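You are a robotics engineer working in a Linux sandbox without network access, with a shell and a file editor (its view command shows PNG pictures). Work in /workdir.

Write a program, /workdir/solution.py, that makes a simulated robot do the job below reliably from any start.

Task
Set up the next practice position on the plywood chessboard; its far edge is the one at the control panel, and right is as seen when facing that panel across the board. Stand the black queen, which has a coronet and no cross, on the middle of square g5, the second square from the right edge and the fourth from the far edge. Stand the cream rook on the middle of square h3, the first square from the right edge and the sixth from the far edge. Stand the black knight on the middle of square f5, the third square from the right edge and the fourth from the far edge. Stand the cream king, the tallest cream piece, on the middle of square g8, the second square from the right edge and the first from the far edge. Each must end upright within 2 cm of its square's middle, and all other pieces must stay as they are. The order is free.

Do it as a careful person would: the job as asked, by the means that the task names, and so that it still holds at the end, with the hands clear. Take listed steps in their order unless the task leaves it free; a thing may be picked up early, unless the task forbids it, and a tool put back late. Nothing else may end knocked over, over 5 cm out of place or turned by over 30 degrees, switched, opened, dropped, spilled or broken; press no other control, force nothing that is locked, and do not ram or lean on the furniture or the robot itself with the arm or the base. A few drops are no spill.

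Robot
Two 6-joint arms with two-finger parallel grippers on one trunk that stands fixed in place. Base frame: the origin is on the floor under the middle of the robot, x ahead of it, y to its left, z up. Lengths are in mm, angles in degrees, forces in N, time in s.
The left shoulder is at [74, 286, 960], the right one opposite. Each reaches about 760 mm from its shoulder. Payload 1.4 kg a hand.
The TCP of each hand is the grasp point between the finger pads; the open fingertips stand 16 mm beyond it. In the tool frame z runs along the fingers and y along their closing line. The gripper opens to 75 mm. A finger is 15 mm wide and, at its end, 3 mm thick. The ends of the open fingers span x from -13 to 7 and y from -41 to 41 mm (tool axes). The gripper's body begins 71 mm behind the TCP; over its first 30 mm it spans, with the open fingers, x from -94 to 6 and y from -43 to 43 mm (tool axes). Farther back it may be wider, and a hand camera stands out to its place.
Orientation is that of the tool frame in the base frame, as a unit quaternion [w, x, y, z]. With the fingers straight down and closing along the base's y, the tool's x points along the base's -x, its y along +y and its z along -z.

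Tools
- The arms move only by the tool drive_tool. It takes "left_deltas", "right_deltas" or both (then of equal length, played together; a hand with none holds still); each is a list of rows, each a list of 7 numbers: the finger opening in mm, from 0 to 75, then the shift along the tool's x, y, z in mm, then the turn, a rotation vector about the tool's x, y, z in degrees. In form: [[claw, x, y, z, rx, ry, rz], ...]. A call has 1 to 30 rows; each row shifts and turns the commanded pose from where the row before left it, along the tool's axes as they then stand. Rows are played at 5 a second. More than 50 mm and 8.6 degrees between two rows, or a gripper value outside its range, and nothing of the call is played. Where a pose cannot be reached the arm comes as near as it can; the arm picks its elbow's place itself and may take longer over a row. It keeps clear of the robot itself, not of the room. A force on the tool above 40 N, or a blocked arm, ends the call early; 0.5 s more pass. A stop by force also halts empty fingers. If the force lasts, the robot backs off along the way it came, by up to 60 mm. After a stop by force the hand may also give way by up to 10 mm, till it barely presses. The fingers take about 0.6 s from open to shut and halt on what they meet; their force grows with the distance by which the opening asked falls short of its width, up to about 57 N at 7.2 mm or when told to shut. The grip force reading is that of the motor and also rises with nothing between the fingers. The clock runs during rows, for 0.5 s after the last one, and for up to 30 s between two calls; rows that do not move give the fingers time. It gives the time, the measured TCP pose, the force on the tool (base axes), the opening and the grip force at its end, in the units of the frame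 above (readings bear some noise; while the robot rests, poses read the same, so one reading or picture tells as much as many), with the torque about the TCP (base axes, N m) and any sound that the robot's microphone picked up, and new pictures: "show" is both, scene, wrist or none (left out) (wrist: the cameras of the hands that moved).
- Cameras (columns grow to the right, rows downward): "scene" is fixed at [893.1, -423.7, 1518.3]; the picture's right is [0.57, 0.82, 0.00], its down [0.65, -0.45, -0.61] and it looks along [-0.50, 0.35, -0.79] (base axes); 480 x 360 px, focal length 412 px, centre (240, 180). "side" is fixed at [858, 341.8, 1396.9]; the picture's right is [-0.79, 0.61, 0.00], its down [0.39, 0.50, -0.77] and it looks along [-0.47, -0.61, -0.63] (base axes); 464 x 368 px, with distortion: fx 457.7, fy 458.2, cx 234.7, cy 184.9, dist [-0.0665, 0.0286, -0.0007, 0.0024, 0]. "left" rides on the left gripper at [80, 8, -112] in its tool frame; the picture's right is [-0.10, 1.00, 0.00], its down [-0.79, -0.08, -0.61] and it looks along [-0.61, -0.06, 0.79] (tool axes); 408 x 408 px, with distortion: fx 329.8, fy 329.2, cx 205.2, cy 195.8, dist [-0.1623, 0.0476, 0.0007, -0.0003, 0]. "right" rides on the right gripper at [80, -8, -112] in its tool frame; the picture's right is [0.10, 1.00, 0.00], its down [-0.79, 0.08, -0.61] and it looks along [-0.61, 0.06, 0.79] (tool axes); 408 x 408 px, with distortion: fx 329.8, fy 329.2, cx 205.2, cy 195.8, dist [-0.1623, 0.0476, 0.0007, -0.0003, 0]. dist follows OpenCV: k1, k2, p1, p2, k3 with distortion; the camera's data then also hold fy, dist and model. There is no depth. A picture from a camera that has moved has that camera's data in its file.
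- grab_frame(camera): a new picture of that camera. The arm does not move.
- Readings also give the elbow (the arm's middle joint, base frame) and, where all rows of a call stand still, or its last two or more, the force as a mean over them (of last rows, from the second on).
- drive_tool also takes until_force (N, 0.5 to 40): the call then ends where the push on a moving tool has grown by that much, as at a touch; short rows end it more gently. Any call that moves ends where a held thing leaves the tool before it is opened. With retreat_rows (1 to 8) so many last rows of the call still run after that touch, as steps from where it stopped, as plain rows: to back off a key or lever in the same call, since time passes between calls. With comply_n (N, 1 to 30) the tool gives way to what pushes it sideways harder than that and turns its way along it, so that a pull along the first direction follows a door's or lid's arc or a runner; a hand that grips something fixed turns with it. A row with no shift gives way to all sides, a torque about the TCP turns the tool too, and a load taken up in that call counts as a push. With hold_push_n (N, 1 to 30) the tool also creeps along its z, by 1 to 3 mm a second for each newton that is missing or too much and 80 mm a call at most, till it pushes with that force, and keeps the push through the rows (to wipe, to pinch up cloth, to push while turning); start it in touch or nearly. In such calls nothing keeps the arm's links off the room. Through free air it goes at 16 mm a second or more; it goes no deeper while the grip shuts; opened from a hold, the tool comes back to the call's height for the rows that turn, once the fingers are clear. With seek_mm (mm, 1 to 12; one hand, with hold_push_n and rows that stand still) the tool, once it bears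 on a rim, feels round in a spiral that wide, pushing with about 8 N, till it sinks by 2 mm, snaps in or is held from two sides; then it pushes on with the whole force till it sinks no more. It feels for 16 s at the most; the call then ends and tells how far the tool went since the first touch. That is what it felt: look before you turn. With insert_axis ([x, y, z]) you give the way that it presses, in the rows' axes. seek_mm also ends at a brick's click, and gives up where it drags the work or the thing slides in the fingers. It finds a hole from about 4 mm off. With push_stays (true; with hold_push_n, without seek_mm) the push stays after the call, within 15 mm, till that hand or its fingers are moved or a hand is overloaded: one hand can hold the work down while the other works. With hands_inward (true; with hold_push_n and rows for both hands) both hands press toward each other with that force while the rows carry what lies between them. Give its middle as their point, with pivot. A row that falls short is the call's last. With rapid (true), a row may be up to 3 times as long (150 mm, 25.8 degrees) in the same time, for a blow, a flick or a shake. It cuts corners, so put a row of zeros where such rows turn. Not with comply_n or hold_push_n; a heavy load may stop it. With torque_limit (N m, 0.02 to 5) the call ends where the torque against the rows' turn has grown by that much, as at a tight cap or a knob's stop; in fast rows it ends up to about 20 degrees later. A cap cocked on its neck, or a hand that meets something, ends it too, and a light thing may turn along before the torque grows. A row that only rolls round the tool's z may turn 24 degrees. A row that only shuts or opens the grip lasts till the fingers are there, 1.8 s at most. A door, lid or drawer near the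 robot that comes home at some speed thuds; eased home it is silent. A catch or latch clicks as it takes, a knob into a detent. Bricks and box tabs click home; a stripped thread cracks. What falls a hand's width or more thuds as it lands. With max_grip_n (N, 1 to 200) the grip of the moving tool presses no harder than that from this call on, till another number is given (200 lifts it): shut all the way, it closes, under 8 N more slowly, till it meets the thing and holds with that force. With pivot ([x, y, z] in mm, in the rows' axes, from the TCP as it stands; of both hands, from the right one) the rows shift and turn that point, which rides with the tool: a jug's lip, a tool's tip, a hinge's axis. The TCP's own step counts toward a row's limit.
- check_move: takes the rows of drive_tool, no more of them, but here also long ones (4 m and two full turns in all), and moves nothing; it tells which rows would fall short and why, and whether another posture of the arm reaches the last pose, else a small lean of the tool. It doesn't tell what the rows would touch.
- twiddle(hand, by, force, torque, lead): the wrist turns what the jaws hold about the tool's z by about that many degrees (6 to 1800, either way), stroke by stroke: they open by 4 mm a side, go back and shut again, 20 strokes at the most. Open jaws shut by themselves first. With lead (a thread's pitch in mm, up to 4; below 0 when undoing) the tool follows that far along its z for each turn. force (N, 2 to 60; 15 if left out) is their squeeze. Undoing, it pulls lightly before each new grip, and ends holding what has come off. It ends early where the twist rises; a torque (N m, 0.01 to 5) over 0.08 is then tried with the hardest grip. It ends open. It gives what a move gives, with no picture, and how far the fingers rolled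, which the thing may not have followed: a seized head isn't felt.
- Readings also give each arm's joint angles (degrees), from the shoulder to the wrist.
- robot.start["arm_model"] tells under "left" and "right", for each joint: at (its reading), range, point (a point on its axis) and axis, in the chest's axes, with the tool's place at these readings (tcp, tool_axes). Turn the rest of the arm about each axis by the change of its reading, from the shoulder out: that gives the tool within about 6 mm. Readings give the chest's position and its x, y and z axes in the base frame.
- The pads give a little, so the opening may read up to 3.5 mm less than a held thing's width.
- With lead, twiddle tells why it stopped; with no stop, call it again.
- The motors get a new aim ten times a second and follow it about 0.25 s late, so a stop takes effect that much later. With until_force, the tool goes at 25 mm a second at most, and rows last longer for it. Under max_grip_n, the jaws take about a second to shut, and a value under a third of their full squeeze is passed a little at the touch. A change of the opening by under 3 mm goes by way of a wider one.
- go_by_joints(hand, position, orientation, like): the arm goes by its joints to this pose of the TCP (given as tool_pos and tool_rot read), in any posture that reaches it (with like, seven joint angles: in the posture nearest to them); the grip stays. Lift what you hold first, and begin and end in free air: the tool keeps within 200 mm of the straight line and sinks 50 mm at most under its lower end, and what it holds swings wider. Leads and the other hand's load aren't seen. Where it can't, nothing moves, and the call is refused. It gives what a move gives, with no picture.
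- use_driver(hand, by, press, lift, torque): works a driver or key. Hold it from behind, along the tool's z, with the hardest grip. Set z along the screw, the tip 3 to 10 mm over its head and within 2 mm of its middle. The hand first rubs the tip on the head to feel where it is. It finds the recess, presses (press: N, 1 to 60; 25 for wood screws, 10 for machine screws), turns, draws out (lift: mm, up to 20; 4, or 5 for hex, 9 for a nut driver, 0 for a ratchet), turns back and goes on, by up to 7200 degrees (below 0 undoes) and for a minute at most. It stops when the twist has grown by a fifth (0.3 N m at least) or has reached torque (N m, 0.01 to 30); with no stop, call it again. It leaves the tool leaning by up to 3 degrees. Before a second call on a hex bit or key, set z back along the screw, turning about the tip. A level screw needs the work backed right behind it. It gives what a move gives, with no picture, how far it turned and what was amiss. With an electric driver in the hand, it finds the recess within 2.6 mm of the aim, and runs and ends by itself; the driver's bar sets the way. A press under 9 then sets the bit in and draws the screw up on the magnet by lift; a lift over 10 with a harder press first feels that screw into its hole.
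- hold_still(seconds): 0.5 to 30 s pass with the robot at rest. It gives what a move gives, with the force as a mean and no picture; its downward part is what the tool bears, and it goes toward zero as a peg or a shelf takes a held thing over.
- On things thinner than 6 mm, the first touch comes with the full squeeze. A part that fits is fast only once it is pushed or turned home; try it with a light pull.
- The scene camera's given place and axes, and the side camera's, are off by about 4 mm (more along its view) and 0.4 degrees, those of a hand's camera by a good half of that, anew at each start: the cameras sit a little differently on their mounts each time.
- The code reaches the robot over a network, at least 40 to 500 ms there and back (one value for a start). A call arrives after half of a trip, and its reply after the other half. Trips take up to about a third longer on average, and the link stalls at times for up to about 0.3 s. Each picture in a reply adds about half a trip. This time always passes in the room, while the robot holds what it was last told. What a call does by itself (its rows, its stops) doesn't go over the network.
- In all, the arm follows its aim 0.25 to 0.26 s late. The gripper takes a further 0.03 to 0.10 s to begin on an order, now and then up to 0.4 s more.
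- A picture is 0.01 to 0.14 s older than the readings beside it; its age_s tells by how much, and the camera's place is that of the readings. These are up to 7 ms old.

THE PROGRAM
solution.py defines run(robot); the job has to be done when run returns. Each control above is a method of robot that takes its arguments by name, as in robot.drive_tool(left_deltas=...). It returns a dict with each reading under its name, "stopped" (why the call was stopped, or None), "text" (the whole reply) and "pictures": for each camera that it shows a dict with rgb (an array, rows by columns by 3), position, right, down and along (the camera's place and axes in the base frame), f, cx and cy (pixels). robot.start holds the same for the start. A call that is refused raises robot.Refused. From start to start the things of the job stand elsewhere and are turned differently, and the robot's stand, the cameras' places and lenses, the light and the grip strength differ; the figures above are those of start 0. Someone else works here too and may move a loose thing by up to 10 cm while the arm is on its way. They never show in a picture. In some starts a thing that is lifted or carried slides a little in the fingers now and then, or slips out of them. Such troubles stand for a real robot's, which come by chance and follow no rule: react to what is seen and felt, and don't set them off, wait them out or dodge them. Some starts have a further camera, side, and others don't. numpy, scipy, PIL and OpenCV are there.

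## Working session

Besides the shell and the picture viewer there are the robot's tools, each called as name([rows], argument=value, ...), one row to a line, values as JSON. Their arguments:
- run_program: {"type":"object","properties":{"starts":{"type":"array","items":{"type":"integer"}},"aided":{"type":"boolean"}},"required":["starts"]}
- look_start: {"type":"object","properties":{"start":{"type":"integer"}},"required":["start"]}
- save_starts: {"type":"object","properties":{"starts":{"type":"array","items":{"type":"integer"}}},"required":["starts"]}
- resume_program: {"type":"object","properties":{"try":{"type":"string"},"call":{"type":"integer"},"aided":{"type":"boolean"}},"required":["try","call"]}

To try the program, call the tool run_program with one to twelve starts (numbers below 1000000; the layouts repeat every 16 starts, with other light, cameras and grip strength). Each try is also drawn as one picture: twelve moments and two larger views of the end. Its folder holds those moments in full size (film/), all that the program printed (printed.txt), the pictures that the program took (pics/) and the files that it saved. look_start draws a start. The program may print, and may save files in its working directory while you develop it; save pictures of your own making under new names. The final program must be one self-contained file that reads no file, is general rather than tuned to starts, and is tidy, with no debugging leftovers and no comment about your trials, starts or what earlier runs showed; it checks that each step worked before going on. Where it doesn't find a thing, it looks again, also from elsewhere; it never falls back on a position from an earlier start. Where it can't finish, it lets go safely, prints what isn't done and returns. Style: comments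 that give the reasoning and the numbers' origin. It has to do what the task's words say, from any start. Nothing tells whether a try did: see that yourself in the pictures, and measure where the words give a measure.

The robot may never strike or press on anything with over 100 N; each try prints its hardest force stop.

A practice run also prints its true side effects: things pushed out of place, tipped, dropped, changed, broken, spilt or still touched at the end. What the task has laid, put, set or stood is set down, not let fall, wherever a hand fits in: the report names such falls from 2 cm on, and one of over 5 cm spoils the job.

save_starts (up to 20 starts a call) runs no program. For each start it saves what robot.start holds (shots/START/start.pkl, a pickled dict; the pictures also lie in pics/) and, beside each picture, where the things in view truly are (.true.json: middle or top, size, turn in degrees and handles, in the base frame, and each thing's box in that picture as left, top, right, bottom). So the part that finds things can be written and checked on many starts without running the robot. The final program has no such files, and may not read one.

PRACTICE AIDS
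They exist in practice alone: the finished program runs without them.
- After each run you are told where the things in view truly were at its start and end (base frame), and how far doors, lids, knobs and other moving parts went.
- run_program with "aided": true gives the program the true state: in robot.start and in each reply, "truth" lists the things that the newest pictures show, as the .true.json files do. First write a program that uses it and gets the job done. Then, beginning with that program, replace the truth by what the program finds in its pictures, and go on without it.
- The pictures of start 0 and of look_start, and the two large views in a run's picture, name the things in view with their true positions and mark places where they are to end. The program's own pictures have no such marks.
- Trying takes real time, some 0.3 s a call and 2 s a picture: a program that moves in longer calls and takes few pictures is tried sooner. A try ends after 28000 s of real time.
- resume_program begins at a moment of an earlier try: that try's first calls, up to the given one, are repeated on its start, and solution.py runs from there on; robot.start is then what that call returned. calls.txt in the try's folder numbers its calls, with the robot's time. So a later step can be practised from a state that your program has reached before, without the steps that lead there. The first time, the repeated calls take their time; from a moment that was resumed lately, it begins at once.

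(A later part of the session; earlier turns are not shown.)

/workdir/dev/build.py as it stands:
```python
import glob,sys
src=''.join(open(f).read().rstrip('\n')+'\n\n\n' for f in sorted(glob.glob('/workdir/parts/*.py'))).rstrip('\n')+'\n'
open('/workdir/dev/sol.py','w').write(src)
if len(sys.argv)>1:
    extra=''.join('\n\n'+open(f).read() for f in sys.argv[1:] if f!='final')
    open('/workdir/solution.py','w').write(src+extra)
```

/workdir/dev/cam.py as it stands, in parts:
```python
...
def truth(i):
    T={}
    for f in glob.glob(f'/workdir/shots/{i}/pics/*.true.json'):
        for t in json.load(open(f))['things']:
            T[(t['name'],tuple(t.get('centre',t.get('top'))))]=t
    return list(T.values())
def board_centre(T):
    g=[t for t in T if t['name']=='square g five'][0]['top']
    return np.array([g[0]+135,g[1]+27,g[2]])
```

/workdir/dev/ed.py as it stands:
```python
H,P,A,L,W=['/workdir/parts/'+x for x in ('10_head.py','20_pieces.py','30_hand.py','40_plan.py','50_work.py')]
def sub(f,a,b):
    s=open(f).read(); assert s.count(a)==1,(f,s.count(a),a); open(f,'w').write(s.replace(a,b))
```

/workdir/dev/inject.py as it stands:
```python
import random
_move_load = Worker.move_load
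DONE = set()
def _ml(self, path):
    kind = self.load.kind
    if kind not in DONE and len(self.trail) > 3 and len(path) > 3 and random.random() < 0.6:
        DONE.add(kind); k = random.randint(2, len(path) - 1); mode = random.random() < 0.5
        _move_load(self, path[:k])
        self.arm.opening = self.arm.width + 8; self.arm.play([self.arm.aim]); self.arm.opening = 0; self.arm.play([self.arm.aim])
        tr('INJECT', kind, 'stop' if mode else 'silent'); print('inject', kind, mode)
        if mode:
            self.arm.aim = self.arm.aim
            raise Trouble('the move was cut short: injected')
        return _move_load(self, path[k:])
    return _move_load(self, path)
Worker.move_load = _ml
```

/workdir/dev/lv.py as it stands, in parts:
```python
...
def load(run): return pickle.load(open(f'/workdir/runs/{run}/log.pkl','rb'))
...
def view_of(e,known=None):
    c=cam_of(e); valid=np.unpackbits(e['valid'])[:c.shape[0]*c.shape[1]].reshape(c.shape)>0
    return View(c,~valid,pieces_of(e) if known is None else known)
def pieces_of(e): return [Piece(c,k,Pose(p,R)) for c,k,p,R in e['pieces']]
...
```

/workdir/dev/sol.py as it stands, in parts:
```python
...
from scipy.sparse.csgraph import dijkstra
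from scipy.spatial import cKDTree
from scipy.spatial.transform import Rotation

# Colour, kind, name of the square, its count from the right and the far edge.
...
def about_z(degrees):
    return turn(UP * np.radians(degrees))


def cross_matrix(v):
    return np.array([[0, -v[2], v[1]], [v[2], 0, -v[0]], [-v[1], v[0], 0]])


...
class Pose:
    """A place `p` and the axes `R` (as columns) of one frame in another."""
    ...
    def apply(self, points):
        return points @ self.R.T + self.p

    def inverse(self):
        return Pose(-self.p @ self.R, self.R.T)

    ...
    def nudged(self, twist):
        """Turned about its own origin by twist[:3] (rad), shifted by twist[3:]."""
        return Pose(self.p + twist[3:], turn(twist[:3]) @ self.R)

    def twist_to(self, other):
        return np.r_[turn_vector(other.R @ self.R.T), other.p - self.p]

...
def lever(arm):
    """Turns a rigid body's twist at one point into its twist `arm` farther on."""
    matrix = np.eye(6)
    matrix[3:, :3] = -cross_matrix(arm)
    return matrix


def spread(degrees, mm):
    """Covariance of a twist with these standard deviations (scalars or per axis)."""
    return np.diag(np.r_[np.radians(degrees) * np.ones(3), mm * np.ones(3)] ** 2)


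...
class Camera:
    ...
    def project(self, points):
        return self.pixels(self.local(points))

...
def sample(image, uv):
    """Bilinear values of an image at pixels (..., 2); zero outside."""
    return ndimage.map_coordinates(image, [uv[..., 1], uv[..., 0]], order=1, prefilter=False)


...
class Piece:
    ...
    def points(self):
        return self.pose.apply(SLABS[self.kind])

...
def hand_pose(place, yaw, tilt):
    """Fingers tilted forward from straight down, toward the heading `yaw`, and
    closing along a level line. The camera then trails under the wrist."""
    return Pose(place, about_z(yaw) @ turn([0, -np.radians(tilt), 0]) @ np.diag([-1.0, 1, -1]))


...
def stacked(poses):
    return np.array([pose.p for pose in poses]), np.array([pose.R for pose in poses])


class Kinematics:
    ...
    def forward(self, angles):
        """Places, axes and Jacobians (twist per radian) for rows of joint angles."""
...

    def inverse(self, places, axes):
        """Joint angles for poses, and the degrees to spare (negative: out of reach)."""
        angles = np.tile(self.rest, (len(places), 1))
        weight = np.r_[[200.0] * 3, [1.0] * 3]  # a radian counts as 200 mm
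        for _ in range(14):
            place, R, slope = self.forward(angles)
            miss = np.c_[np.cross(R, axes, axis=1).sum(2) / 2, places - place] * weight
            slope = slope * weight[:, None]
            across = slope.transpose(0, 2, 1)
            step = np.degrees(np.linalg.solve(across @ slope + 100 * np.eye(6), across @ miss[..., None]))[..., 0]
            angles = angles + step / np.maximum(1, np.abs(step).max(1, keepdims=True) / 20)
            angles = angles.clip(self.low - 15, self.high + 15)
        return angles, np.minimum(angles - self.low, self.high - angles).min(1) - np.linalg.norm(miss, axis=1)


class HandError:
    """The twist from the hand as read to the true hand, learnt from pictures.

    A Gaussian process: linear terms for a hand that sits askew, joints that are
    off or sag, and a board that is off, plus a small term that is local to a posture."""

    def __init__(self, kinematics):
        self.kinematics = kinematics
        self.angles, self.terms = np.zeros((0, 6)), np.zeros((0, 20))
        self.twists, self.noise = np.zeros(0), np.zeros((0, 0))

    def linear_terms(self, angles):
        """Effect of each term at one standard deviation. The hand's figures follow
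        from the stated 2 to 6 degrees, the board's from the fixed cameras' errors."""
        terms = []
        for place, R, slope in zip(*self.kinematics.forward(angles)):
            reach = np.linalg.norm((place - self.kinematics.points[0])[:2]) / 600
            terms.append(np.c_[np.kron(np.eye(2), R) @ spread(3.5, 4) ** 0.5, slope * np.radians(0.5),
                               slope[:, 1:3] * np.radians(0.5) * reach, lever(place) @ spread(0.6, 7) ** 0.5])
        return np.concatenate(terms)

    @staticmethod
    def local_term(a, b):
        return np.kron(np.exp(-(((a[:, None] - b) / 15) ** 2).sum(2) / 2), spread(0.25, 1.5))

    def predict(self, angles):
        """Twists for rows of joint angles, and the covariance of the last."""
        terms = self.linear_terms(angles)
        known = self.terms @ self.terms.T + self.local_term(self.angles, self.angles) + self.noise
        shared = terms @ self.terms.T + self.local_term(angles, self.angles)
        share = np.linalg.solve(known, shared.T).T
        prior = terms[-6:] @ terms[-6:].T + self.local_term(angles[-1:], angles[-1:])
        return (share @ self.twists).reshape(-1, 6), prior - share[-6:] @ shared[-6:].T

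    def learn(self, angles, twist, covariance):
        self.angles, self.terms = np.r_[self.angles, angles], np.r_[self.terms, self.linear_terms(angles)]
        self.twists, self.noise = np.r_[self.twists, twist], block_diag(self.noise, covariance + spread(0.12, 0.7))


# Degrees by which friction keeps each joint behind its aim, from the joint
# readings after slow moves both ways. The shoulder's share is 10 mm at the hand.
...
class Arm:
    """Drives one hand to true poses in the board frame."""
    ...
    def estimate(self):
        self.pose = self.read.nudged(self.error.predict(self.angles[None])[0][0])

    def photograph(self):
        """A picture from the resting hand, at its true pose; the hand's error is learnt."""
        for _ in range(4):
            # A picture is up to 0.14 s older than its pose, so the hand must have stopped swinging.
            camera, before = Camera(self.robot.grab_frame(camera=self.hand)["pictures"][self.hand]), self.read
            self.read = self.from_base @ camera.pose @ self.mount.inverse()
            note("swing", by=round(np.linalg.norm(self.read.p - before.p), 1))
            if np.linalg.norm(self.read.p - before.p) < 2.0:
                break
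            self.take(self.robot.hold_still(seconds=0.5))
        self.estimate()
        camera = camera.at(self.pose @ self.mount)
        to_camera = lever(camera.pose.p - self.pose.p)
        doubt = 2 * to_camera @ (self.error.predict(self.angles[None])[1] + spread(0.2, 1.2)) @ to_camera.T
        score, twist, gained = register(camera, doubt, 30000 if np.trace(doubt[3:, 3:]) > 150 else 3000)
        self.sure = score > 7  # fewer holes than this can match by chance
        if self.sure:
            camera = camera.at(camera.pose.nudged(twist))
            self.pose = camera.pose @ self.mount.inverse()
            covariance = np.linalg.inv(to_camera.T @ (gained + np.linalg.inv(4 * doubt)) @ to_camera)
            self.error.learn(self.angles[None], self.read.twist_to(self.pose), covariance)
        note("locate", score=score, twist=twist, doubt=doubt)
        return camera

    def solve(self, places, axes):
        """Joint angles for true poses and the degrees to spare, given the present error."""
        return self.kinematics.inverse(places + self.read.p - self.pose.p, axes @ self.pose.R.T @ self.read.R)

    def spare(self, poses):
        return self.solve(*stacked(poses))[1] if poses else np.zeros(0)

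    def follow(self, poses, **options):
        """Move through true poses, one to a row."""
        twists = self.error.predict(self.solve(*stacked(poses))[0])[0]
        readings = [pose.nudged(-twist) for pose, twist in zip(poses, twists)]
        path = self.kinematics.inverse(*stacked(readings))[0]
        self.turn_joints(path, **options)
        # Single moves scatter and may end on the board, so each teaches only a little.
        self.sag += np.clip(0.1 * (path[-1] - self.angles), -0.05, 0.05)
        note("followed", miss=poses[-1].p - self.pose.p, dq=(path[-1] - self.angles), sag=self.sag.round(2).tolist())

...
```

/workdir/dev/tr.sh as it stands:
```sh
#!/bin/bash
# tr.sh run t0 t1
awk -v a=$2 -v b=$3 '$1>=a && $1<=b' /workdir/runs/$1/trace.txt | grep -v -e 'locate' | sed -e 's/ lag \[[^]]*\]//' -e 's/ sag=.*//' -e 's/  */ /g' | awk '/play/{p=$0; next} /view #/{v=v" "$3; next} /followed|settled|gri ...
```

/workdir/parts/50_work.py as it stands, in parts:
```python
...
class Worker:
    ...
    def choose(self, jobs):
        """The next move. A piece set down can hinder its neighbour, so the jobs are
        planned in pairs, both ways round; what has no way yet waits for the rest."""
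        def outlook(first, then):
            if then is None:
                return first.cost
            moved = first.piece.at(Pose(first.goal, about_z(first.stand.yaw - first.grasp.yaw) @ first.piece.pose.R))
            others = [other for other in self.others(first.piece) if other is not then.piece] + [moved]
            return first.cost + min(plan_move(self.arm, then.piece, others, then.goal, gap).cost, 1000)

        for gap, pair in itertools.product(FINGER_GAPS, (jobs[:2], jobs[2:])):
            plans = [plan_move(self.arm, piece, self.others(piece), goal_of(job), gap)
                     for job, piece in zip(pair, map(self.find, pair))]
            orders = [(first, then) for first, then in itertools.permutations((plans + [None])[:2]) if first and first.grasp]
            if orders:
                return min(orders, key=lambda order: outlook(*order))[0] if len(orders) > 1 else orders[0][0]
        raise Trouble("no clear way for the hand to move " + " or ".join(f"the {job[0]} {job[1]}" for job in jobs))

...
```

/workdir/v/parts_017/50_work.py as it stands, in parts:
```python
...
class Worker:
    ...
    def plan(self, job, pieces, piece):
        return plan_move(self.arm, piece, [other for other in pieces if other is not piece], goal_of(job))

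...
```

```bash
cd /workdir && for d in runs/017* runs/019* runs/020* runs/021*; do grep -A6 gripped $d/trace.txt | grep 'confirm black knight' | sed -e 's/  */ /g' -e "s|^|${d:5} |" -e 's/confirm black knight//' ; done | cut -c1-150
```

```text
017_start6  77.9  [-128.4 75.2 0. ] shift [-2. 0. 0.] g 594 a 697 b 80 TRUE [-132. 73.] z0.0 tilt 0 yaw -119.0
017_start7  69.5  [-140.2 67.8 0. ] shift [-0.9 -1.8 0. ] g 622 a 654 b -9 TRUE [-142. 64.] z0.0 tilt 0 yaw -104.0
017_start8  103.5  [-124.7 113.5 0. ] shift [-1.4 -3.9 0. ] g 684 a 798 b 24 TRUE [-128. 106.] z0.0 tilt 1 yaw -117.0
017_start9  66.5  [-136.7 97.3 0. ] shift [-2. 0. 0.] g 530 a 818 b 31 TRUE [-139. 97.] z0.0 tilt 2 yaw 12.0
019_start10  155.6  [-117.1 74.5 0. ] shift [-14.2 -9. 0. ] g 291 a 934 b 298 TRUE [-129. 68.] z0.0 tilt 2 yaw 48.0
019_start10  221.2  [-130.8 67.6 0. ] shift [-0.8 1.5 0. ] g 557 a 814 b 64 TRUE [-132. 69.] z0.0 tilt 0 yaw 50.0
019_start12  164.6  [-131.4 97.5 0. ] shift [0. 0. 0.] g 735 a 1269 b 0 TRUE [-133. 98.] z0.0 tilt 0 yaw 125.0
019_start13  81.0  [-135.3 71.7 0. ] shift [-0.9 -0.3 0. ] g 686 a 864 b -1 TRUE [-135. 72.] z0.0 tilt 0 yaw 36.0
019_start14  165.4  [-119.2 98.7 0. ] shift [-2.8 -1.7 0. ] g 619 a 832 b 16 TRUE [-125. 95.] z0.0 tilt 1 yaw -167.0
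019_start15  90.3  [-113.2 78.8 0. ] shift [0. 4. 0.] g 562 a 772 b 154 TRUE [-116. 81.] z0.0 tilt 0 yaw -165.0
019_start24  80.4  [-124.7 113.3 0. ] shift [-3.1 -1. 0. ] g 521 a 672 b 98 TRUE [-130. 109.] z0.0 tilt 1 yaw -117.0
020_start11  76.2  [-124.5 86. 0. ] shift [-3. -1.1 0. ] g 532 a 750 b 22 TRUE [-131. 83.] z0.0 tilt 1 yaw -158.0
020_start11  146.6  [-173.8 21.8 0. ] shift [-1.7 0.5 0. ] g 690 a 751 b 74 TRUE [-176. 20.] z0.0 tilt 0 yaw -100.0
020_start19  185.3  [-112. 84.6 0. ] shift [ 2.5 -2.3 0. ] g 604 a 859 b 163 TRUE [-109. 83.] z0.0 tilt 1 yaw 54.0
020_start19  334.2  [-59.7 -22.9 0. ] shift [ 1. -1.1 0. ] g 735 a 916 b 37 TRUE [-59. -24.] z0.0 tilt 0 yaw 6.0
020_start22  76.7  [-128.4 74.7 0. ] shift [-0.5 1. 0. ] g 611 a 642 b 17 TRUE [-131. 72.] z0.0 tilt 0 yaw -112.0
020_start22  164.0  [-143.8 -31.5 0. ] shift [0. 0.8 0. ] g 678 a 848 b 50 TRUE [-145. -33.] z0.0 tilt 0 yaw -120.0
021_start16  156.7  [-110.2 77.5 0. ] shift [-0.3 0.6 0. ] g 678 a 865 b 51 TRUE [-114. 78.] z0.0 tilt 1 yaw 168.0
021_start20  85.0  [-127.7 114.2 0. ] shift [0. 2. 0.] g 496 a 607 b 49 TRUE [-129. 117.] z0.0 tilt 2 yaw 66.0
021_start21  101.5  [-132.1 95.7 0. ] shift [2. 0. 0.] g 501 a 573 b 45 TRUE [-133. 92.] z1.0 tilt 1 yaw -118.0
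021_start25  173.1  [-136.9 97.5 0. ] shift [0. 1.4 0. ] g 534 a 956 b 79 TRUE [-136. 99.] z0.0 tilt 0 yaw 23.0
021_start26  165.7  [-117.4 74.4 0. ] shift [-3.9 -3.6 0. ] g 485 a 874 b 113 TRUE [-122. 70.] z0.0 tilt 1 yaw 63.0
021_start27  71.7  [-125. 85.3 0. ] shift [-0.1 -1.2 0. ] g 639 a 921 b -2 TRUE [-128. 83.] z0.0 tilt 1 yaw -169.0
021_start30  160.5  [-119.4 98.7 0. ] shift [-1.7 1.7 0. ] g 617 a 895 b 49 TRUE [-123. 99.] z0.0 tilt 1 yaw -171.0
021_start40  78.7  [-124.7 113.2 0. ] shift [-1.1 -4.8 0. ] g 583 a 676 b 26 TRUE [-128. 105.] z0.0 tilt 1 yaw -121.0
```

```bash
cd /workdir && export OMP_NUM_THREADS=1 && cat > dev/t26.py <<'E'
import sys,glob; sys.path.insert(0,'/workdir/dev')
from lv import *
xs=np.arange(-22,23,1.); ys=np.arange(-18,19,1.); zs=np.arange(0,64,1.)
G=np.stack(np.meshgrid(xs,ys,zs,indexing='ij'),-1); out=np.zeros(G.shape[:3]); n=np.zeros(G.shape[:3]); cnt=0
for d in sorted(glob.glob('runs/019*')+glob.glob('runs/021*')):
    o,L=load(d.split('/')[-1])
    for e in L:
        if e['name']!='hand' or e['load']: continue
        k=[p for p in pieces_of(e) if p.colour=='black' and p.kind=='knight' and p.pose.p[0]<70]
        t=[t for t in e['truth'] or [] if t['name']=='black knight']
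        if not k or not t: continue
        t=min(t,key=lambda t:np.linalg.norm((np.array(t['centre'])-o-k[0].pose.p)[:2]))
        c=np.array(t['centre'])-o
        if np.linalg.norm((c-k[0].pose.p)[:2])>4 or np.linalg.norm(c-e['pose'][0])>270: continue
        v=view_of(e); P=Pose(np.r_[c[:2],0],about_z(t['yaw'])); uv=v.camera.project(P.apply(G))
        ok=sample(v.valid.astype(np.float32),uv)>.99; ev=sample(v.evidence['black'],uv)
        out+=ok*(ev<0); n+=ok; cnt+=1
print(cnt); F=out/np.maximum(n,1); np.save('v/knight_hull.npy',F)
ins=F<0.12
for k in range(0,62,2):
    s=ins[:,:,k]
    if s.any():
        X,Y=np.nonzero(s); w=s.sum(1); print(k,'x',xs[X.min()],xs[X.max()],'y',ys[Y.min()],ys[Y.max()],'widest at',xs[w==w.max()].mean().round(1),'fill %.2f'%(s.sum()/((np.ptp(X)+1)*(np.ptp(Y)+1))))
im=lambda a: cv2.resize((255*np.clip(a*2,0,1)).astype(np.uint8).T[::-1],None,fx=5,fy=5,interpolation=cv2.INTER_NEAREST)
top=np.hstack([im(F.min(1)),im(F.min(0))]+[np.pad(im(F[:,:,z]),((0,320-185),(0,0))) for z in (20,30,40)])
cv2.imwrite('v/lv.png',top)
E
python3 dev/t26.py
```

```text
440
0 x -15.0 11.0 y -13.0 13.0 widest at -2.0 fill 0.76
2 x -16.0 12.0 y -13.0 13.0 widest at -2.0 fill 0.80
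4 x -17.0 14.0 y -13.0 13.0 widest at -2.0 fill 0.76
6 x -17.0 15.0 y -13.0 13.0 widest at -2.0 fill 0.74
8 x -18.0 17.0 y -13.0 13.0 widest at -2.0 fill 0.67
10 x -19.0 18.0 y -12.0 12.0 widest at -2.0 fill 0.65
12 x -18.0 18.0 y -11.0 12.0 widest at 3.0 fill 0.66
14 x -18.0 17.0 y -10.0 11.0 widest at 2.5 fill 0.71
16 x -17.0 17.0 y -10.0 11.0 widest at 5.0 fill 0.70
18 x -16.0 16.0 y -9.0 10.0 widest at 4.5 fill 0.80
20 x -16.0 15.0 y -9.0 10.0 widest at 4.4 fill 0.75
22 x -15.0 15.0 y -9.0 9.0 widest at -5.5 fill 0.73
24 x -16.0 16.0 y -8.0 8.0 widest at -3.0 fill 0.66
26 x -17.0 17.0 y -8.0 8.0 widest at -4.0 fill 0.58
28 x -18.0 18.0 y -7.0 7.0 widest at -2.0 fill 0.59
30 x -18.0 19.0 y -5.0 7.0 widest at 1.5 fill 0.63
32 x -17.0 17.0 y -5.0 6.0 widest at -1.5 fill 0.74
34 x -17.0 16.0 y -5.0 6.0 widest at -1.0 fill 0.76
36 x -16.0 16.0 y -5.0 6.0 widest at 4.8 fill 0.78
38 x -17.0 15.0 y -5.0 6.0 widest at 2.0 fill 0.76
40 x -17.0 15.0 y -5.0 6.0 widest at 0.8 fill 0.73
42 x -16.0 15.0 y -6.0 6.0 widest at 0.0 fill 0.64
44 x -16.0 15.0 y -5.0 6.0 widest at 0.0 fill 0.64
46 x -15.0 14.0 y -5.0 6.0 widest at -0.7 fill 0.59
48 x -14.0 11.0 y -4.0 5.0 widest at -2.9 fill 0.80
50 x -12.0 11.0 y -5.0 5.0 widest at 5.5 fill 0.72
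52 x -9.0 9.0 y -5.0 5.0 widest at 4.0 fill 0.79
54 x -6.0 7.0 y -5.0 5.0 widest at 0.5 fill 0.84
56 x -4.0 5.0 y -5.0 6.0 widest at -1.0 fill 0.81
58 x -2.0 2.0 y -5.0 5.0 widest at 0.0 fill 0.89
```

View /workdir/v/lv.png

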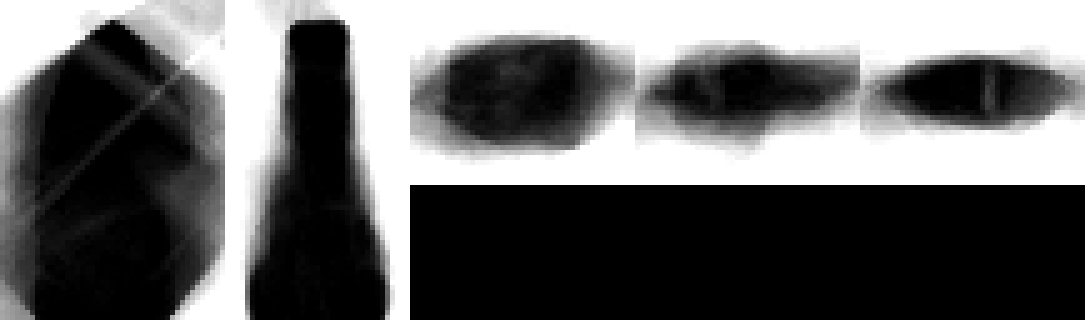

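```bash
cd /workdir && export OMP_NUM_THREADS=1 && python3 - <<'E'
import sys; sys.path.insert(0,'dev')
from ed import *
s=open(A).read()
a=s.index('class HandError:'); b=s.index('# Degrees by which friction')
s=s[:a]+'''class HandError:
    """The twist from the hand as read to the true hand, learnt from pictures.

    A Gaussian process: linear terms for a hand that sits askew, joints that are
    off or sag, and a board that is off, plus a small term that is local to a posture."""

    LOCAL = spread(0.25, 1.5)  # what the linear terms leave over, shared within 15 degrees of the joints

    def __init__(self, kinematics):
        self.kinematics = kinematics
        self.angles, self.terms, self.twists = np.zeros((0, 6)), np.zeros((0, 20)), np.zeros(0)
        self.noise = self.information = np.zeros((0, 0))

    def linear_terms(self, angles):
        """Effect of each term at one standard deviation. The hand's figures follow
        from the stated 2 to 6 degrees, the board's from the fixed cameras' errors."""
        places, axes, slopes = self.kinematics.forward(angles)
        reach = np.linalg.norm((places - self.kinematics.points[0])[:, :2], axis=1)[:, None, None] / 600
        hand = np.kron(np.eye(2)[None], axes) @ spread(3.5, 4) ** 0.5
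        joints = slopes * np.radians(0.5)
        return np.concatenate([hand, joints, joints[..., 1:3] * reach, lever(places) @ spread(0.6, 7) ** 0.5], 2)

    def nearness(self, angles):
        return np.exp(-cdist(angles / 15, self.angles / 15, "sqeuclidean") / 2)

    def mean(self, angles):
        """Twists for rows of joint angles."""
        weights = self.information @ self.twists
        return (self.linear_terms(angles) @ (weights @ self.terms)
                + self.nearness(angles) @ weights.reshape(-1, 6) @ self.LOCAL)

    def covariance(self, angles):
        terms = self.linear_terms(angles[None])[0]
        shared = terms @ self.terms.T + np.kron(self.nearness(angles[None]), self.LOCAL)
        return terms @ terms.T + self.LOCAL - shared @ self.information @ shared.T

    def learn(self, angles, twist, covariance):
        self.angles, self.terms = np.r_[self.angles, [angles]], np.r_[self.terms, self.linear_terms(angles[None])[0]]
        self.twists, self.noise = np.r_[self.twists, twist], block_diag(self.noise, covariance + spread(0.12, 0.7))
        self.information = np.linalg.inv(
            self.terms @ self.terms.T + np.kron(self.nearness(self.angles), self.LOCAL) + self.noise)


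'''+s[b:]
open(A,'w').write(s)
sub(H,'''    matrix = np.eye(6)
    matrix[3:, :3] = -cross_matrix(arm)
    return matrix
''','''    matrix = np.zeros((*arm.shape[:-1], 6, 6)) + np.eye(6)
    matrix[..., 3:, :3] = np.cross(arm[..., None, :], np.eye(3))
    return matrix
''')
sub(H,"from scipy.spatial import cKDTree\n","from scipy.spatial import cKDTree\nfrom scipy.spatial.distance import cdist\n")
sub(A,'''    def inverse(self, places, axes):
        """Joint angles for poses, and the degrees to spare (negative: out of reach)."""
        angles = np.tile(self.rest, (len(places), 1))
        weight = np.r_[[200.0] * 3, [1.0] * 3]  # a radian counts as 200 mm
        for _ in range(14):
''','''    def inverse(self, places, axes, angles, steps):
        """Joint angles for poses, from a first guess, and the degrees to spare (negative: out of reach)."""
        weight = np.r_[[200.0] * 3, [1.0] * 3]  # a radian counts as 200 mm
        for _ in range(steps):
''')
sub(A,"self.read.nudged(self.error.predict(self.angles[None])[0][0])","self.read.nudged(self.error.mean(self.angles[None])[0])")
sub(A,"self.error.predict(self.angles[None])[1] +","self.error.covariance(self.angles) +")
sub(A,"self.error.learn(self.angles[None],","self.error.learn(self.angles,")
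sub(A,'''        """Joint angles for true poses and the degrees to spare, given the present error."""
        return self.kinematics.inverse(places + self.read.p - self.pose.p, axes @ self.pose.R.T @ self.read.R)
''','''        """Joint angles for true poses, and the degrees to spare. The hand's error
        changes with the posture, so the present one only serves for a first solution."""
        angles, _ = self.kinematics.inverse(places + self.read.p - self.pose.p, axes @ self.pose.R.T @ self.read.R,
                                            np.tile(self.kinematics.rest, (len(places), 1)), 11)
        twists = self.error.mean(angles)
        return self.kinematics.inverse(places - twists[:, 3:], Rotation.from_rotvec(-twists[:, :3]).as_matrix() @ axes,
                                       angles, 6)
''')
sub(A,'''        twists = self.error.predict(self.solve(*stacked(poses))[0])[0]
        readings = [pose.nudged(-twist) for pose, twist in zip(poses, twists)]
        path = self.kinematics.inverse(*stacked(readings))[0]
''','''        path = self.solve(*stacked(poses))[0]
''')
E
cp dev/sol.py v/sol_old.py; python3 dev/build.py dev/rec.py; cat > dev/t27.py <<'E'
import sys,pickle,time; sys.path[:0]=['/workdir/dev','/workdir/v']
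import numpy as np, sol, sol_old, cam
class R: pass
st=pickle.load(open('shots/0/start.pkl','rb')); o=cam.board_centre(cam.truth(0)); r=R(); r.start=st
rng=np.random.default_rng(0)
a,b=[m.Arm(r,'right',m.Pose(o),st) for m in (sol,sol_old)]
print(a.error.mean(a.angles[None]))
for i in range(40):
    q=a.angles+rng.normal(0,15,6); tw=np.r_[.03,.05,-.02,5,8,-7]+rng.normal(0,1,6)*[.003,.003,.003,2,2,2]
    a.error.learn(q,tw,sol.spread(.1,.5)); b.error.learn(q[None],tw,sol.spread(.1,.5))
a.estimate(); b.estimate()
Q=a.angles+rng.normal(0,15,(5,6)); m,c=b.error.predict(Q)
print(abs(a.error.mean(Q)-m).max(),abs(a.error.covariance(Q[-1])/c-1).max())
poses=[sol.hand_pose((rng.uniform(-260,0),rng.uniform(-230,120),rng.uniform(40,200)),rng.uniform(-70,90),rng.uniform(10,60)) for _ in range(1500)]
t=time.time(); qa,sa=a.solve(*sol.stacked(poses)); print(time.time()-t); t=time.time(); qb,sb=b.solve(*sol.stacked(poses)); print(time.time()-t)
tw=a.error.mean(qa); ok=sa>0
err=np.array([p.nudged(t).twist_to(g) for p,t,g in zip(a.kinematics.poses(qa),tw,poses)])
print(ok.mean(),(sb>0).mean(),((sb>0)&(sa<-4)).sum(),((sa>0)&(sb<-4)).sum(),abs(err[ok]).max(0).round(3))
E
python3 dev/t27.py
```

```text
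[[0. 0. 0. 0. 0. 0.]]
2.0881074647149944e-12 4.078253229566897e-07
0.12989354133605957
0.1108551025390625
0.4266666666666667 0.43066666666666664 13 14 [0.001 0.001 0.002 0.386 0.481 0.596]
```

```bash
cd /workdir && export OMP_NUM_THREADS=1 && python3 - <<'E'
import sys; sys.path.insert(0,'dev')
from ed import *
sub(W,'''        def outlook(first, then):
            if then is None:
                return first.cost
''','''        def outlook(first, then, gap):
''')
sub(W,'''            orders = [(first, then) for first, then in itertools.permutations((plans + [None])[:2]) if first and first.grasp]
            if orders:
                return min(orders, key=lambda order: outlook(*order))[0] if len(orders) > 1 else orders[0][0]
''','''            plans = [plan for plan in plans if plan.grasp]
            if len(plans) == 2:
                return min(itertools.permutations(plans), key=lambda order: outlook(*order, gap))[0]
            if plans:
                return plans[0]
''')
E
python3 dev/build.py dev/inject.py dev/rec.py && python3 -c "import ast;ast.parse(open('solution.py').read())" && sed -n '/def choose/,/def move_next/p' parts/50_work.py
```

```text
    def choose(self, jobs):
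        """The next move. A piece set down can hinder its neighbour, so the jobs are
        planned in pairs, both ways round; what has no way yet waits for the rest."""
        def outlook(first, then, gap):
            moved = first.piece.at(Pose(first.goal, about_z(first.stand.yaw - first.grasp.yaw) @ first.piece.pose.R))
            others = [other for other in self.others(first.piece) if other is not then.piece] + [moved]
            return first.cost + min(plan_move(self.arm, then.piece, others, then.goal, gap).cost, 1000)

        for gap, pair in itertools.product(FINGER_GAPS, (jobs[:2], jobs[2:])):
            plans = [plan_move(self.arm, piece, self.others(piece), goal_of(job), gap)
                     for job, piece in zip(pair, map(self.find, pair))]
            plans = [plan for plan in plans if plan.grasp]
            if len(plans) == 2:
                return min(itertools.permutations(plans), key=lambda order: outlook(*order, gap))[0]
            if plans:
                return plans[0]
        raise Trouble("no clear way for the hand to move " + " or ".join(f"the {job[0]} {job[1]}" for job in jobs))

    def move_next(self):
```

run_program(starts=[22,11,21,28], aided=true)

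```text
start 22: the program ran to its end; ended at 550 s after 427 calls; force stops 0; side effects: none; picture: runs/022_start22/film.png
truly, at the start (base frame, mm): black queen middle [729.0, -161.0, 829.0], turned 143.0 degrees; square g five top [615.0, -177.0, 791.0], turned 180.0 degrees; white rook middle [578.0, -349.0, 818.0], turned -8.0 degrees; square h three top [561.0, -69.0, 791.0], turned 180.0 degrees; black knight middle [620.0, -77.0, 820.0], turned -104.0 degrees; square f five top [669.0, -177.0, 791.0], turned 180.0 degrees; white king middle [721.0, -343.0, 834.0], turned -172.0 degrees; square g eight top [615.0, -339.0, 791.0], turned 180.0 degrees; ring pull middle [425.0, -348.0, 869.0], turned to -0.0 degrees (shut 0.0, open 80.0); open soda can middle [422.0, -340.0, 810.0], turned -156.0 degrees; scrap of masking tape middle [506.0, -495.0, 797.0], turned 180.0 degrees; white knight middle [561.0, 41.0, 820.0], turned 142.0 degrees; board power switch middle [612.0, -480.0, 972.0], turned to 11.0 degrees (shut -11.0, open 11.0); white pawn middle [616.0, -288.0, 813.0], turned -50.0 degrees; black pawn middle [563.0, -15.0, 813.0], turned -130.0 degrees; black pawn middle [618.0, -128.0, 813.0], turned 180.0 degrees
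truly, at the end (base frame, mm): black queen middle [615.0, -174.0, 829.0], turned 146.0 degrees; square g five top [615.0, -177.0, 791.0], turned 180.0 degrees; white rook middle [559.0, -69.0, 818.0], turned -9.0 degrees; square h three top [561.0, -69.0, 791.0], turned 180.0 degrees; black knight middle [668.0, -177.0, 820.0], turned -157.0 degrees; square f five top [669.0, -177.0, 791.0], turned 180.0 degrees; white king middle [623.0, -334.0, 834.0], turned 138.0 degrees; square g eight top [615.0, -339.0, 791.0], turned 180.0 degrees; ring pull middle [425.0, -348.0, 869.0], turned to -0.0 degrees (shut 0.0, open 80.0); black pawn middle [618.0, -128.0, 813.0], turned 180.0 degrees; white pawn middle [616.0, -288.0, 813.0], turned -50.0 degrees; open soda can middle [422.0, -340.0, 810.0], turned -156.0 degrees; black pawn middle [563.0, -15.0, 813.0], turned -130.0 degrees; white pawn middle [667.0, -124.0, 813.0], turned 20.0 degrees; white pawn middle [670.0, -283.0, 813.0], turned -170.0 degrees; white bishop middle [669.0, -341.0, 824.0], turned 70.0 degrees
truly, parts that move: ring pull turns from 0 (shut) to 80 (open) degrees: -0 at the start, -0 to -0 on the way, -0 at the end; board power switch turns from -11 (shut) to 11 (open) degrees: 11 at the start, 11 to 11 on the way, 11 at the end; mode dial turns from 0 (shut) to 110 (open) degrees: 0 at the start, 0 to 0 on the way, 0 at the end; piece button slides from 0 (shut) to 3 (open) mm: -0 at the start, -0 to -0 on the way, -0 at the end; scan button slides from 0 (shut) to 3 (open) mm: -0 at the start, -0 to -0 on the way, -0 at the end
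inject knight True
Trouble: the move was cut short: injected
inject rook True
Trouble: the move was cut short: injected
inject queen False
inject king False
The black queen stands on g5, 4 mm from its middle.
The black knight stands on f5, 1 mm from its middle.
The cream rook stands on h3, 2 mm from its middle.
The cream king stands on g8, 9 mm from its middle.

start 11: the program ran to its end; ended at 549 s after 433 calls; force stops 0; side effects: none; picture: runs/022_start11/film.png
truly, at the start (base frame, mm): black queen middle [728.0, -176.0, 829.0], turned 136.0 degrees; square g five top [615.0, -177.0, 791.0], turned 180.0 degrees; white rook middle [587.0, -352.0, 818.0], turned -102.0 degrees; square h three top [561.0, -69.0, 791.0], turned 180.0 degrees; black knight middle [623.0, -65.0, 820.0], turned -179.0 degrees; square f five top [669.0, -177.0, 791.0], turned 180.0 degrees; white king middle [721.0, -343.0, 834.0], turned -172.0 degrees; square g eight top [615.0, -339.0, 791.0], turned 180.0 degrees; ring pull middle [425.0, -348.0, 869.0], turned to -0.0 degrees (shut 0.0, open 80.0); open soda can middle [422.0, -340.0, 810.0], turned -156.0 degrees; white knight middle [561.0, 41.0, 820.0], turned 142.0 degrees; black pawn middle [563.0, -15.0, 813.0], turned -130.0 degrees; white pawn middle [616.0, -288.0, 813.0], turned -50.0 degrees; scrap of masking tape middle [506.0, -495.0, 797.0], turned 180.0 degrees; board power switch middle [612.0, -480.0, 972.0], turned to 11.0 degrees (shut -11.0, open 11.0); black pawn middle [618.0, -128.0, 813.0], turned 180.0 degrees
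truly, at the end (base frame, mm): black queen middle [616.0, -183.0, 829.0], turned 145.0 degrees; square g five top [615.0, -177.0, 791.0], turned 180.0 degrees; white rook middle [562.0, -70.0, 818.0], turned -101.0 degrees; square h three top [561.0, -69.0, 791.0], turned 180.0 degrees; black knight middle [663.0, -180.0, 820.0], turned -172.0 degrees; square f five top [669.0, -177.0, 791.0], turned 180.0 degrees; white king middle [607.0, -336.0, 834.0], turned 124.0 degrees; square g eight top [615.0, -339.0, 791.0], turned 180.0 degrees; ring pull middle [425.0, -348.0, 869.0], turned to -0.0 degrees (shut 0.0, open 80.0); black pawn middle [618.0, -128.0, 813.0], turned 180.0 degrees; white pawn middle [616.0, -288.0, 813.0], turned -50.0 degrees; open soda can middle [422.0, -340.0, 810.0], turned -156.0 degrees; white pawn middle [667.0, -124.0, 813.0], turned 20.0 degrees; black pawn middle [563.0, -15.0, 813.0], turned -130.0 degrees; white pawn middle [670.0, -283.0, 813.0], turned -170.0 degrees; white bishop middle [669.0, -341.0, 824.0], turned 70.0 degrees
truly, parts that move: ring pull turns from 0 (shut) to 80 (open) degrees: -0 at the start, -0 to -0 on the way, -0 at the end; board power switch turns from -11 (shut) to 11 (open) degrees: 11 at the start, 11 to 11 on the way, 11 at the end; mode dial turns from 0 (shut) to 110 (open) degrees: 0 at the start, 0 to 0 on the way, 0 at the end; piece button slides from 0 (shut) to 3 (open) mm: -0 at the start, -0 to -0 on the way, -0 at the end
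inject knight False
inject rook True
Trouble: the move was cut short: injected
inject queen False
Trouble: the black queen has slipped out of the fingers
Trouble: the black queen has slipped out of the fingers
inject king False
The black queen stands on g5, 6 mm from its middle.
The black knight stands on f5, 6 mm from its middle.
The cream rook stands on h3, 0 mm from its middle.
Not done: the cream king was not found standing within reach.

start 21: the program ran to its end; ended at 565 s after 319 calls; force stops 0; side effects: none; picture: runs/022_start21/film.png
truly, at the start (base frame, mm): black queen middle [732.0, -159.0, 829.0], turned 129.0 degrees; square g five top [615.0, -127.0, 791.0], turned 180.0 degrees; white rook middle [567.0, -300.0, 818.0], turned 178.0 degrees; square h three top [561.0, -19.0, 791.0], turned 180.0 degrees; black knight middle [617.0, -6.0, 820.0], turned -101.0 degrees; square f five top [669.0, -127.0, 791.0], turned 180.0 degrees; white king middle [720.0, -260.0, 834.0], turned 86.0 degrees; square g eight top [615.0, -289.0, 791.0], turned 180.0 degrees; ring pull middle [425.0, -298.0, 869.0], turned to -0.0 degrees (shut 0.0, open 80.0); open soda can middle [422.0, -290.0, 810.0], turned -156.0 degrees; white knight middle [561.0, 91.0, 820.0], turned 142.0 degrees; black pawn middle [563.0, 35.0, 813.0], turned -130.0 degrees; white pawn middle [616.0, -238.0, 813.0], turned -50.0 degrees; scrap of masking tape middle [506.0, -445.0, 797.0], turned 180.0 degrees; board power switch middle [612.0, -430.0, 972.0], turned to 11.0 degrees (shut -11.0, open 11.0); black pawn middle [618.0, -78.0, 813.0], turned 180.0 degrees
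truly, at the end (base frame, mm): black queen middle [608.0, -122.0, 829.0], turned 82.0 degrees; square g five top [615.0, -127.0, 791.0], turned 180.0 degrees; white rook middle [560.0, -17.0, 818.0], turned -52.0 degrees; square h three top [561.0, -19.0, 791.0], turned 180.0 degrees; black knight middle [665.0, -131.0, 820.0], turned -151.0 degrees; square f five top [669.0, -127.0, 791.0], turned 180.0 degrees; white king middle [612.0, -287.0, 834.0], turned 44.0 degrees; square g eight top [615.0, -289.0, 791.0], turned 180.0 degrees; ring pull middle [425.0, -298.0, 869.0], turned to -0.0 degrees (shut 0.0, open 80.0); black pawn middle [618.0, -78.0, 813.0], turned 180.0 degrees; white pawn middle [616.0, -238.0, 813.0], turned -50.0 degrees; open soda can middle [422.0, -290.0, 810.0], turned -156.0 degrees; white pawn middle [667.0, -74.0, 813.0], turned 20.0 degrees; black pawn middle [563.0, 35.0, 813.0], turned -130.0 degrees; white pawn middle [670.0, -233.0, 813.0], turned -170.0 degrees; white bishop middle [669.0, -291.0, 824.0], turned 70.0 degrees
truly, parts that move: ring pull turns from 0 (shut) to 80 (open) degrees: -0 at the start, -0 to -0 on the way, -0 at the end; board power switch turns from -11 (shut) to 11 (open) degrees: 11 at the start, 11 to 11 on the way, 11 at the end; mode dial turns from 0 (shut) to 110 (open) degrees: 0 at the start, 0 to 0 on the way, 0 at the end; piece button slides from 0 (shut) to 3 (open) mm: -0 at the start, -0 to -0 on the way, -0 at the end
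inject knight False
inject rook False
inject queen False
inject king False
The black queen stands on g5, 9 mm from its middle.
The black knight stands on f5, 4 mm from its middle.
The cream rook stands on h3, 2 mm from its middle.
The cream king stands on g8, 3 mm from its middle.

start 28: the program ran to its end; ended at 700 s after 509 calls; force stops 0; side effects: white king tipped; picture: runs/022_start28/film.png
truly, at the start (base frame, mm): black queen middle [713.0, -165.0, 829.0], turned -90.0 degrees; square g five top [615.0, -177.0, 791.0], turned 180.0 degrees; white rook middle [561.0, -334.0, 818.0], turned 97.0 degrees; square h three top [561.0, -69.0, 791.0], turned 180.0 degrees; black knight middle [617.0, -52.0, 820.0], turned 125.0 degrees; square f five top [669.0, -177.0, 791.0], turned 180.0 degrees; white king middle [721.0, -343.0, 834.0], turned -172.0 degrees; square g eight top [615.0, -339.0, 791.0], turned 180.0 degrees; ring pull middle [425.0, -348.0, 869.0], turned to -0.0 degrees (shut 0.0, open 80.0); open soda can middle [422.0, -340.0, 810.0], turned -156.0 degrees; white knight middle [561.0, 41.0, 820.0], turned 142.0 degrees; black pawn middle [563.0, -15.0, 813.0], turned -130.0 degrees; white pawn middle [616.0, -288.0, 813.0], turned -50.0 degrees; black pawn middle [618.0, -128.0, 813.0], turned 180.0 degrees; scrap of masking tape middle [506.0, -495.0, 797.0], turned 180.0 degrees; board power switch middle [612.0, -480.0, 972.0], turned to 11.0 degrees (shut -11.0, open 11.0)
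truly, at the end (base frame, mm): black queen middle [616.0, -176.0, 829.0], turned -60.0 degrees; square g five top [615.0, -177.0, 791.0], turned 180.0 degrees; white rook middle [563.0, -67.0, 818.0], turned 135.0 degrees; square h three top [561.0, -69.0, 791.0], turned 180.0 degrees; black knight middle [671.0, -175.0, 820.0], turned -7.0 degrees; square f five top [669.0, -177.0, 791.0], turned 180.0 degrees; white king middle [723.0, -437.0, 793.0], turned -139.0 degrees; square g eight top [615.0, -339.0, 791.0], turned 180.0 degrees; ring pull middle [425.0, -348.0, 869.0], turned to -0.0 degrees (shut 0.0, open 80.0); black pawn middle [618.0, -128.0, 813.0], turned 180.0 degrees; white pawn middle [616.0, -288.0, 813.0], turned -50.0 degrees; open soda can middle [422.0, -340.0, 810.0], turned -156.0 degrees; black pawn middle [563.0, -15.0, 813.0], turned -130.0 degrees; white pawn middle [667.0, -124.0, 813.0], turned 20.0 degrees; white pawn middle [670.0, -283.0, 813.0], turned -170.0 degrees; white bishop middle [669.0, -341.0, 824.0], turned 70.0 degrees
truly, parts that move: ring pull turns from 0 (shut) to 80 (open) degrees: -0 at the start, -0 to -0 on the way, -0 at the end; board power switch turns from -11 (shut) to 11 (open) degrees: 11 at the start, 11 to 11 on the way, 11 at the end; mode dial turns from 0 (shut) to 110 (open) degrees: 0 at the start, 0 to 0 on the way, 0 at the end; piece button slides from 0 (shut) to 3 (open) mm: -0 at the start, -0 to -0 on the way, -0 at the end; scan button slides from 0 (shut) to 3 (open) mm: -0 at the start, -0 to -0 on the way, -0 at the end
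Trouble: the move was cut short: stopped in row 7 (right hand): the held thing left the tool; the commanded pose is now the measured one
Trouble: the move was cut short: stopped in row 1 (right hand): the held thing left the tool; the commanded pose is now the measured one
inject queen False
inject knight False
Trouble: the black knight has slipped out of the fingers
Trouble: the black knight has slipped out of the fingers
Trouble: the cream rook is no longer where it was
inject rook True
Trouble: the move was cut short: injected
inject king True
Trouble: the move was cut short: injected
Trouble: the cream king has slipped out of the fingers
The black queen stands on g5, 2 mm from its middle.
The black knight stands on f5, 3 mm from its middle.
The cream rook stands on h3, 2 mm from its middle.
Not done: the cream king was not found standing within reach.
```

```bash
cd /workdir && export OMP_NUM_THREADS=1 && grep -n -e TROUBLE -e PLAN -e INJECT runs/022_start28/trace.txt | sed 's/  */ /g' | cut -c1-170; t=$(grep -m1 'gripped' runs/022_start28/trace.txt | awk '{print $1}'); dev/tr.sh 022_start28 $t $(python3 -c "print($t+32)") | cut -c1-200; echo; grep -A5 ' map ' runs/022_start11/trace.txt | tail -28 | grep -v -e rook -e knight -e queen | cut -c1-200
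```

```text
53: 40.5 PLAN black knight [-131.9 98. 0. ] cost 13.4 tilt 48 h 40.0 yaw 70.0 -> 40.0 open 52.0 clear 20 20 n 29 lift 15
91: 73.1 TROUBLE why=the move was cut short: stopped in row 7 (right hand): the held thing left the tool; the commanded pose is now the measured one
93: 73.9 TROUBLE why=the move was cut short: stopped in row 1 (right hand): the held thing left the tool; the commanded pose is now the measured one
149: 106.8 PLAN black queen [-36.3 -15.1 0. ] cost 7.1 tilt 54 h 52.0 yaw 10.0 -> 40.0 open 41.0 clear 24 17 n 17 lift 15
197: 143.7 INJECT queen silent
275: 183.3 PLAN black knight [-169.2 87.8 0. ] cost 15.8 tilt 39 h 46.0 yaw 50.0 -> 0.0 open 53.0 clear 13 15 n 44 lift 15
330: 229.9 INJECT knight silent
337: 230.9 TROUBLE why=the black knight has slipped out of the fingers
341: 233.1 TROUBLE why=the black knight has slipped out of the fingers
398: 266.5 PLAN black knight [-176. -25.4 0. ] cost 12.2 tilt 39 h 46.0 yaw 50.0 -> 0.0 open 44.0 clear 9 16 n 25 lift 15
527: 350.0 PLAN cream rook [-189.1 -183.5 0. ] cost 5.4 tilt 24 h 43.0 yaw 0.0 -> 10.0 open 39.0 clear 22 21 n 37 lift 15
539: 372.6 TROUBLE why=the cream rook is no longer where it was
594: 404.1 PLAN cream rook [-188.2 -122.6 0. ] cost 4.8 tilt 24 h 43.0 yaw 0.0 -> 10.0 open 39.0 clear 22 21 n 29 lift 15
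651: 451.3 INJECT rook stop
652: 451.3 TROUBLE why=the move was cut short: injected
720: 490.0 PLAN cream rook [-185.4 -50.4 0. ] cost 4.2 tilt 24 h 43.0 yaw 0.0 -> 10.0 open 39.0 clear 22 21 n 20 lift 15
841: 565.7 PLAN cream king [ -29.6 -192.6 0. ] cost 9.4 tilt 51 h 55.0 yaw 10.0 -> -40.0 open 42.0 clear 17 18 n 23 lift 15
891: 597.7 INJECT king stop
892: 597.7 TROUBLE why=the move was cut short: injected
896: 598.9 TROUBLE why=the cream king has slipped out of the fingers
 68.3[-132.7 94.6 38.2] el 47.7 w 28.6 gf 22.8 F [-1.4, -0.1, 0.8]  | gripped
 #19  68.3 confirm black knight [-131.9 98. 0. ] shift [1.7 1.3 0. ] g 665 a 793 b 51 TRUE [-131. 100.] z0.0 tilt 2 yaw 118.0
 69.7[-135.3 91.5 50.9] el 46.5 w 28.3 gf 22.1 F [5.2, 1.7, -2.5]  | followed miss=[-0.1 0.1 2.9] dq=[ 0.1 -0.4 0.3 -0.3 0. -0.1]
 #20 #21 #22  69.7 held black knight [-136. 96.6 11.8] shift [ 0.6 -0.2 1.1] g 577 a 713 b 24 TRUE [-135. 99.] z10.0 tilt 5 yaw 118.0
  73.1 TROUBLE why=the move was cut short: stopped in row 7 (right hand): the held thing left the tool; the commanded pose is now the measured one
  73.9 TROUBLE why=the move was cut short: stopped in row 1 (right hand): the held thing left the tool; the commanded pose is now the measured one
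 77.5[-176.2 48.5 121.3] el 64.2 w 52.4 gf 0.0 F [-1.0, -0.6, -3.3]  | followed miss=[-1.1 -0.3 2.8] dq=[-0. -0.5 0.3 -0.1 -0.1 -0.1]
 81.2[-251.3 -157. 179.8] el 48.8 w 75.0 gf 0.1 F [-13.8, 0.4, -4.8]  | followed miss=[1.9 1.4 0.2] dq=[ 0.1 -0.2 0.3 -0.7 -0.3 -0.1]
 84.4[-193.4 -120.4 132.9] el 47.9 w 75.0 gf 0.0 F [-0.4, -0.2, 0.1]  | followed miss=[-1.9 0.2 2.1] dq=[ 0.1 -0.3 0. 0.4 0.1 0. ]
 86.0[-149.1 -109.6 132.5] el 48.9 w 75.0 gf 0.0 F [-5.2, -0.2, -0.6]  | followed miss=[-0.3 2.3 2.5] dq=[ 0.2 -0.7 0.9 -0.7 -0.2 0.4]
 87.7[-198.5 -81.3 201.2] el 39.4 w 75.0 gf 0.1 F [-4.8, -2.3, -4.4]  | followed miss=[ 0.2 -2. -1.2] dq=[-0.2 0.5 -0.6 0.3 0.1 0. ]
 90.8[-259.3 -316. 197.4] el 65.3 w 75.0 gf 0.0 F [-7.1, 6.1, -4.3]  | followed miss=[-0.5 -0.4 2.6] dq=[-0. 0.1 -0.6 0.5 -0.2 -0.1]
 94.9[-151.8 -63.8 132.9] el 41.7 w 75.0 gf 0.0 F [-16.2, -3.1, -4.1]  | followed miss=[-1.5 -0.2 2.1] dq=[ 0.1 -0.9 1.4 -0.9 0.1 0.1]
 98.0[-144.7 -142.6 130.9] el 50.5 w 75.0 gf 0.0 F [-2.3, 0.7, 0.4]  | followed miss=[ 1.1 -0.7 4.1] dq=[ 0.1 0.6 -1.8 1.1 0.2 0.1]
 99.9[-176.8 -44.4 133.3] el 42.1 w 75.0 gf 0.0 F [-9.9, -0.3, -2.5]  | followed miss=[ 1.6 -0.9 1.7] dq=[-0. 0.3 -0.7 0.1 -0. 0.2]

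--
 392.4 map 28 views 13
 392.4      cream king [ -28.9 -193.3    0. ] 0 [5268.  8643.1] margin 289 TRUE [ -29. -193.] z0.0 tilt 0 yaw -172.0
 392.4 windows found=[]
--
 485.6 map 28 views 13
 485.6 windows found=[]
 494.2   play -> [-267.6 -177.9  209.7] el 50.5 lag [-0.  -0.3  0.  -0.1  0.4 -0.2] w 75.0 gf 0.1 F [-5.1, 0.1, -2.0]  
--
 514.8 map 28 views 11
 514.8 windows found=[]
 520.1   play -> [-304.4 -133.3  232. ] el 65.2 lag [-0.3 -0.9  0.6  0.1  0.3  0.4] w 75.0 gf 0.0 F [8.5, 1.1, 3.9]  
--
 544.8 map 28 views 12
 544.8 windows found=[]
 549.5   play -> [-257.6  -40.6  163.4] el 96.0 lag [-0.  -1.   0.7 -0.5 -0.3 -0. ] w 75.0 gf 0.1 F [8.3, 3.0, 1.8]  
```

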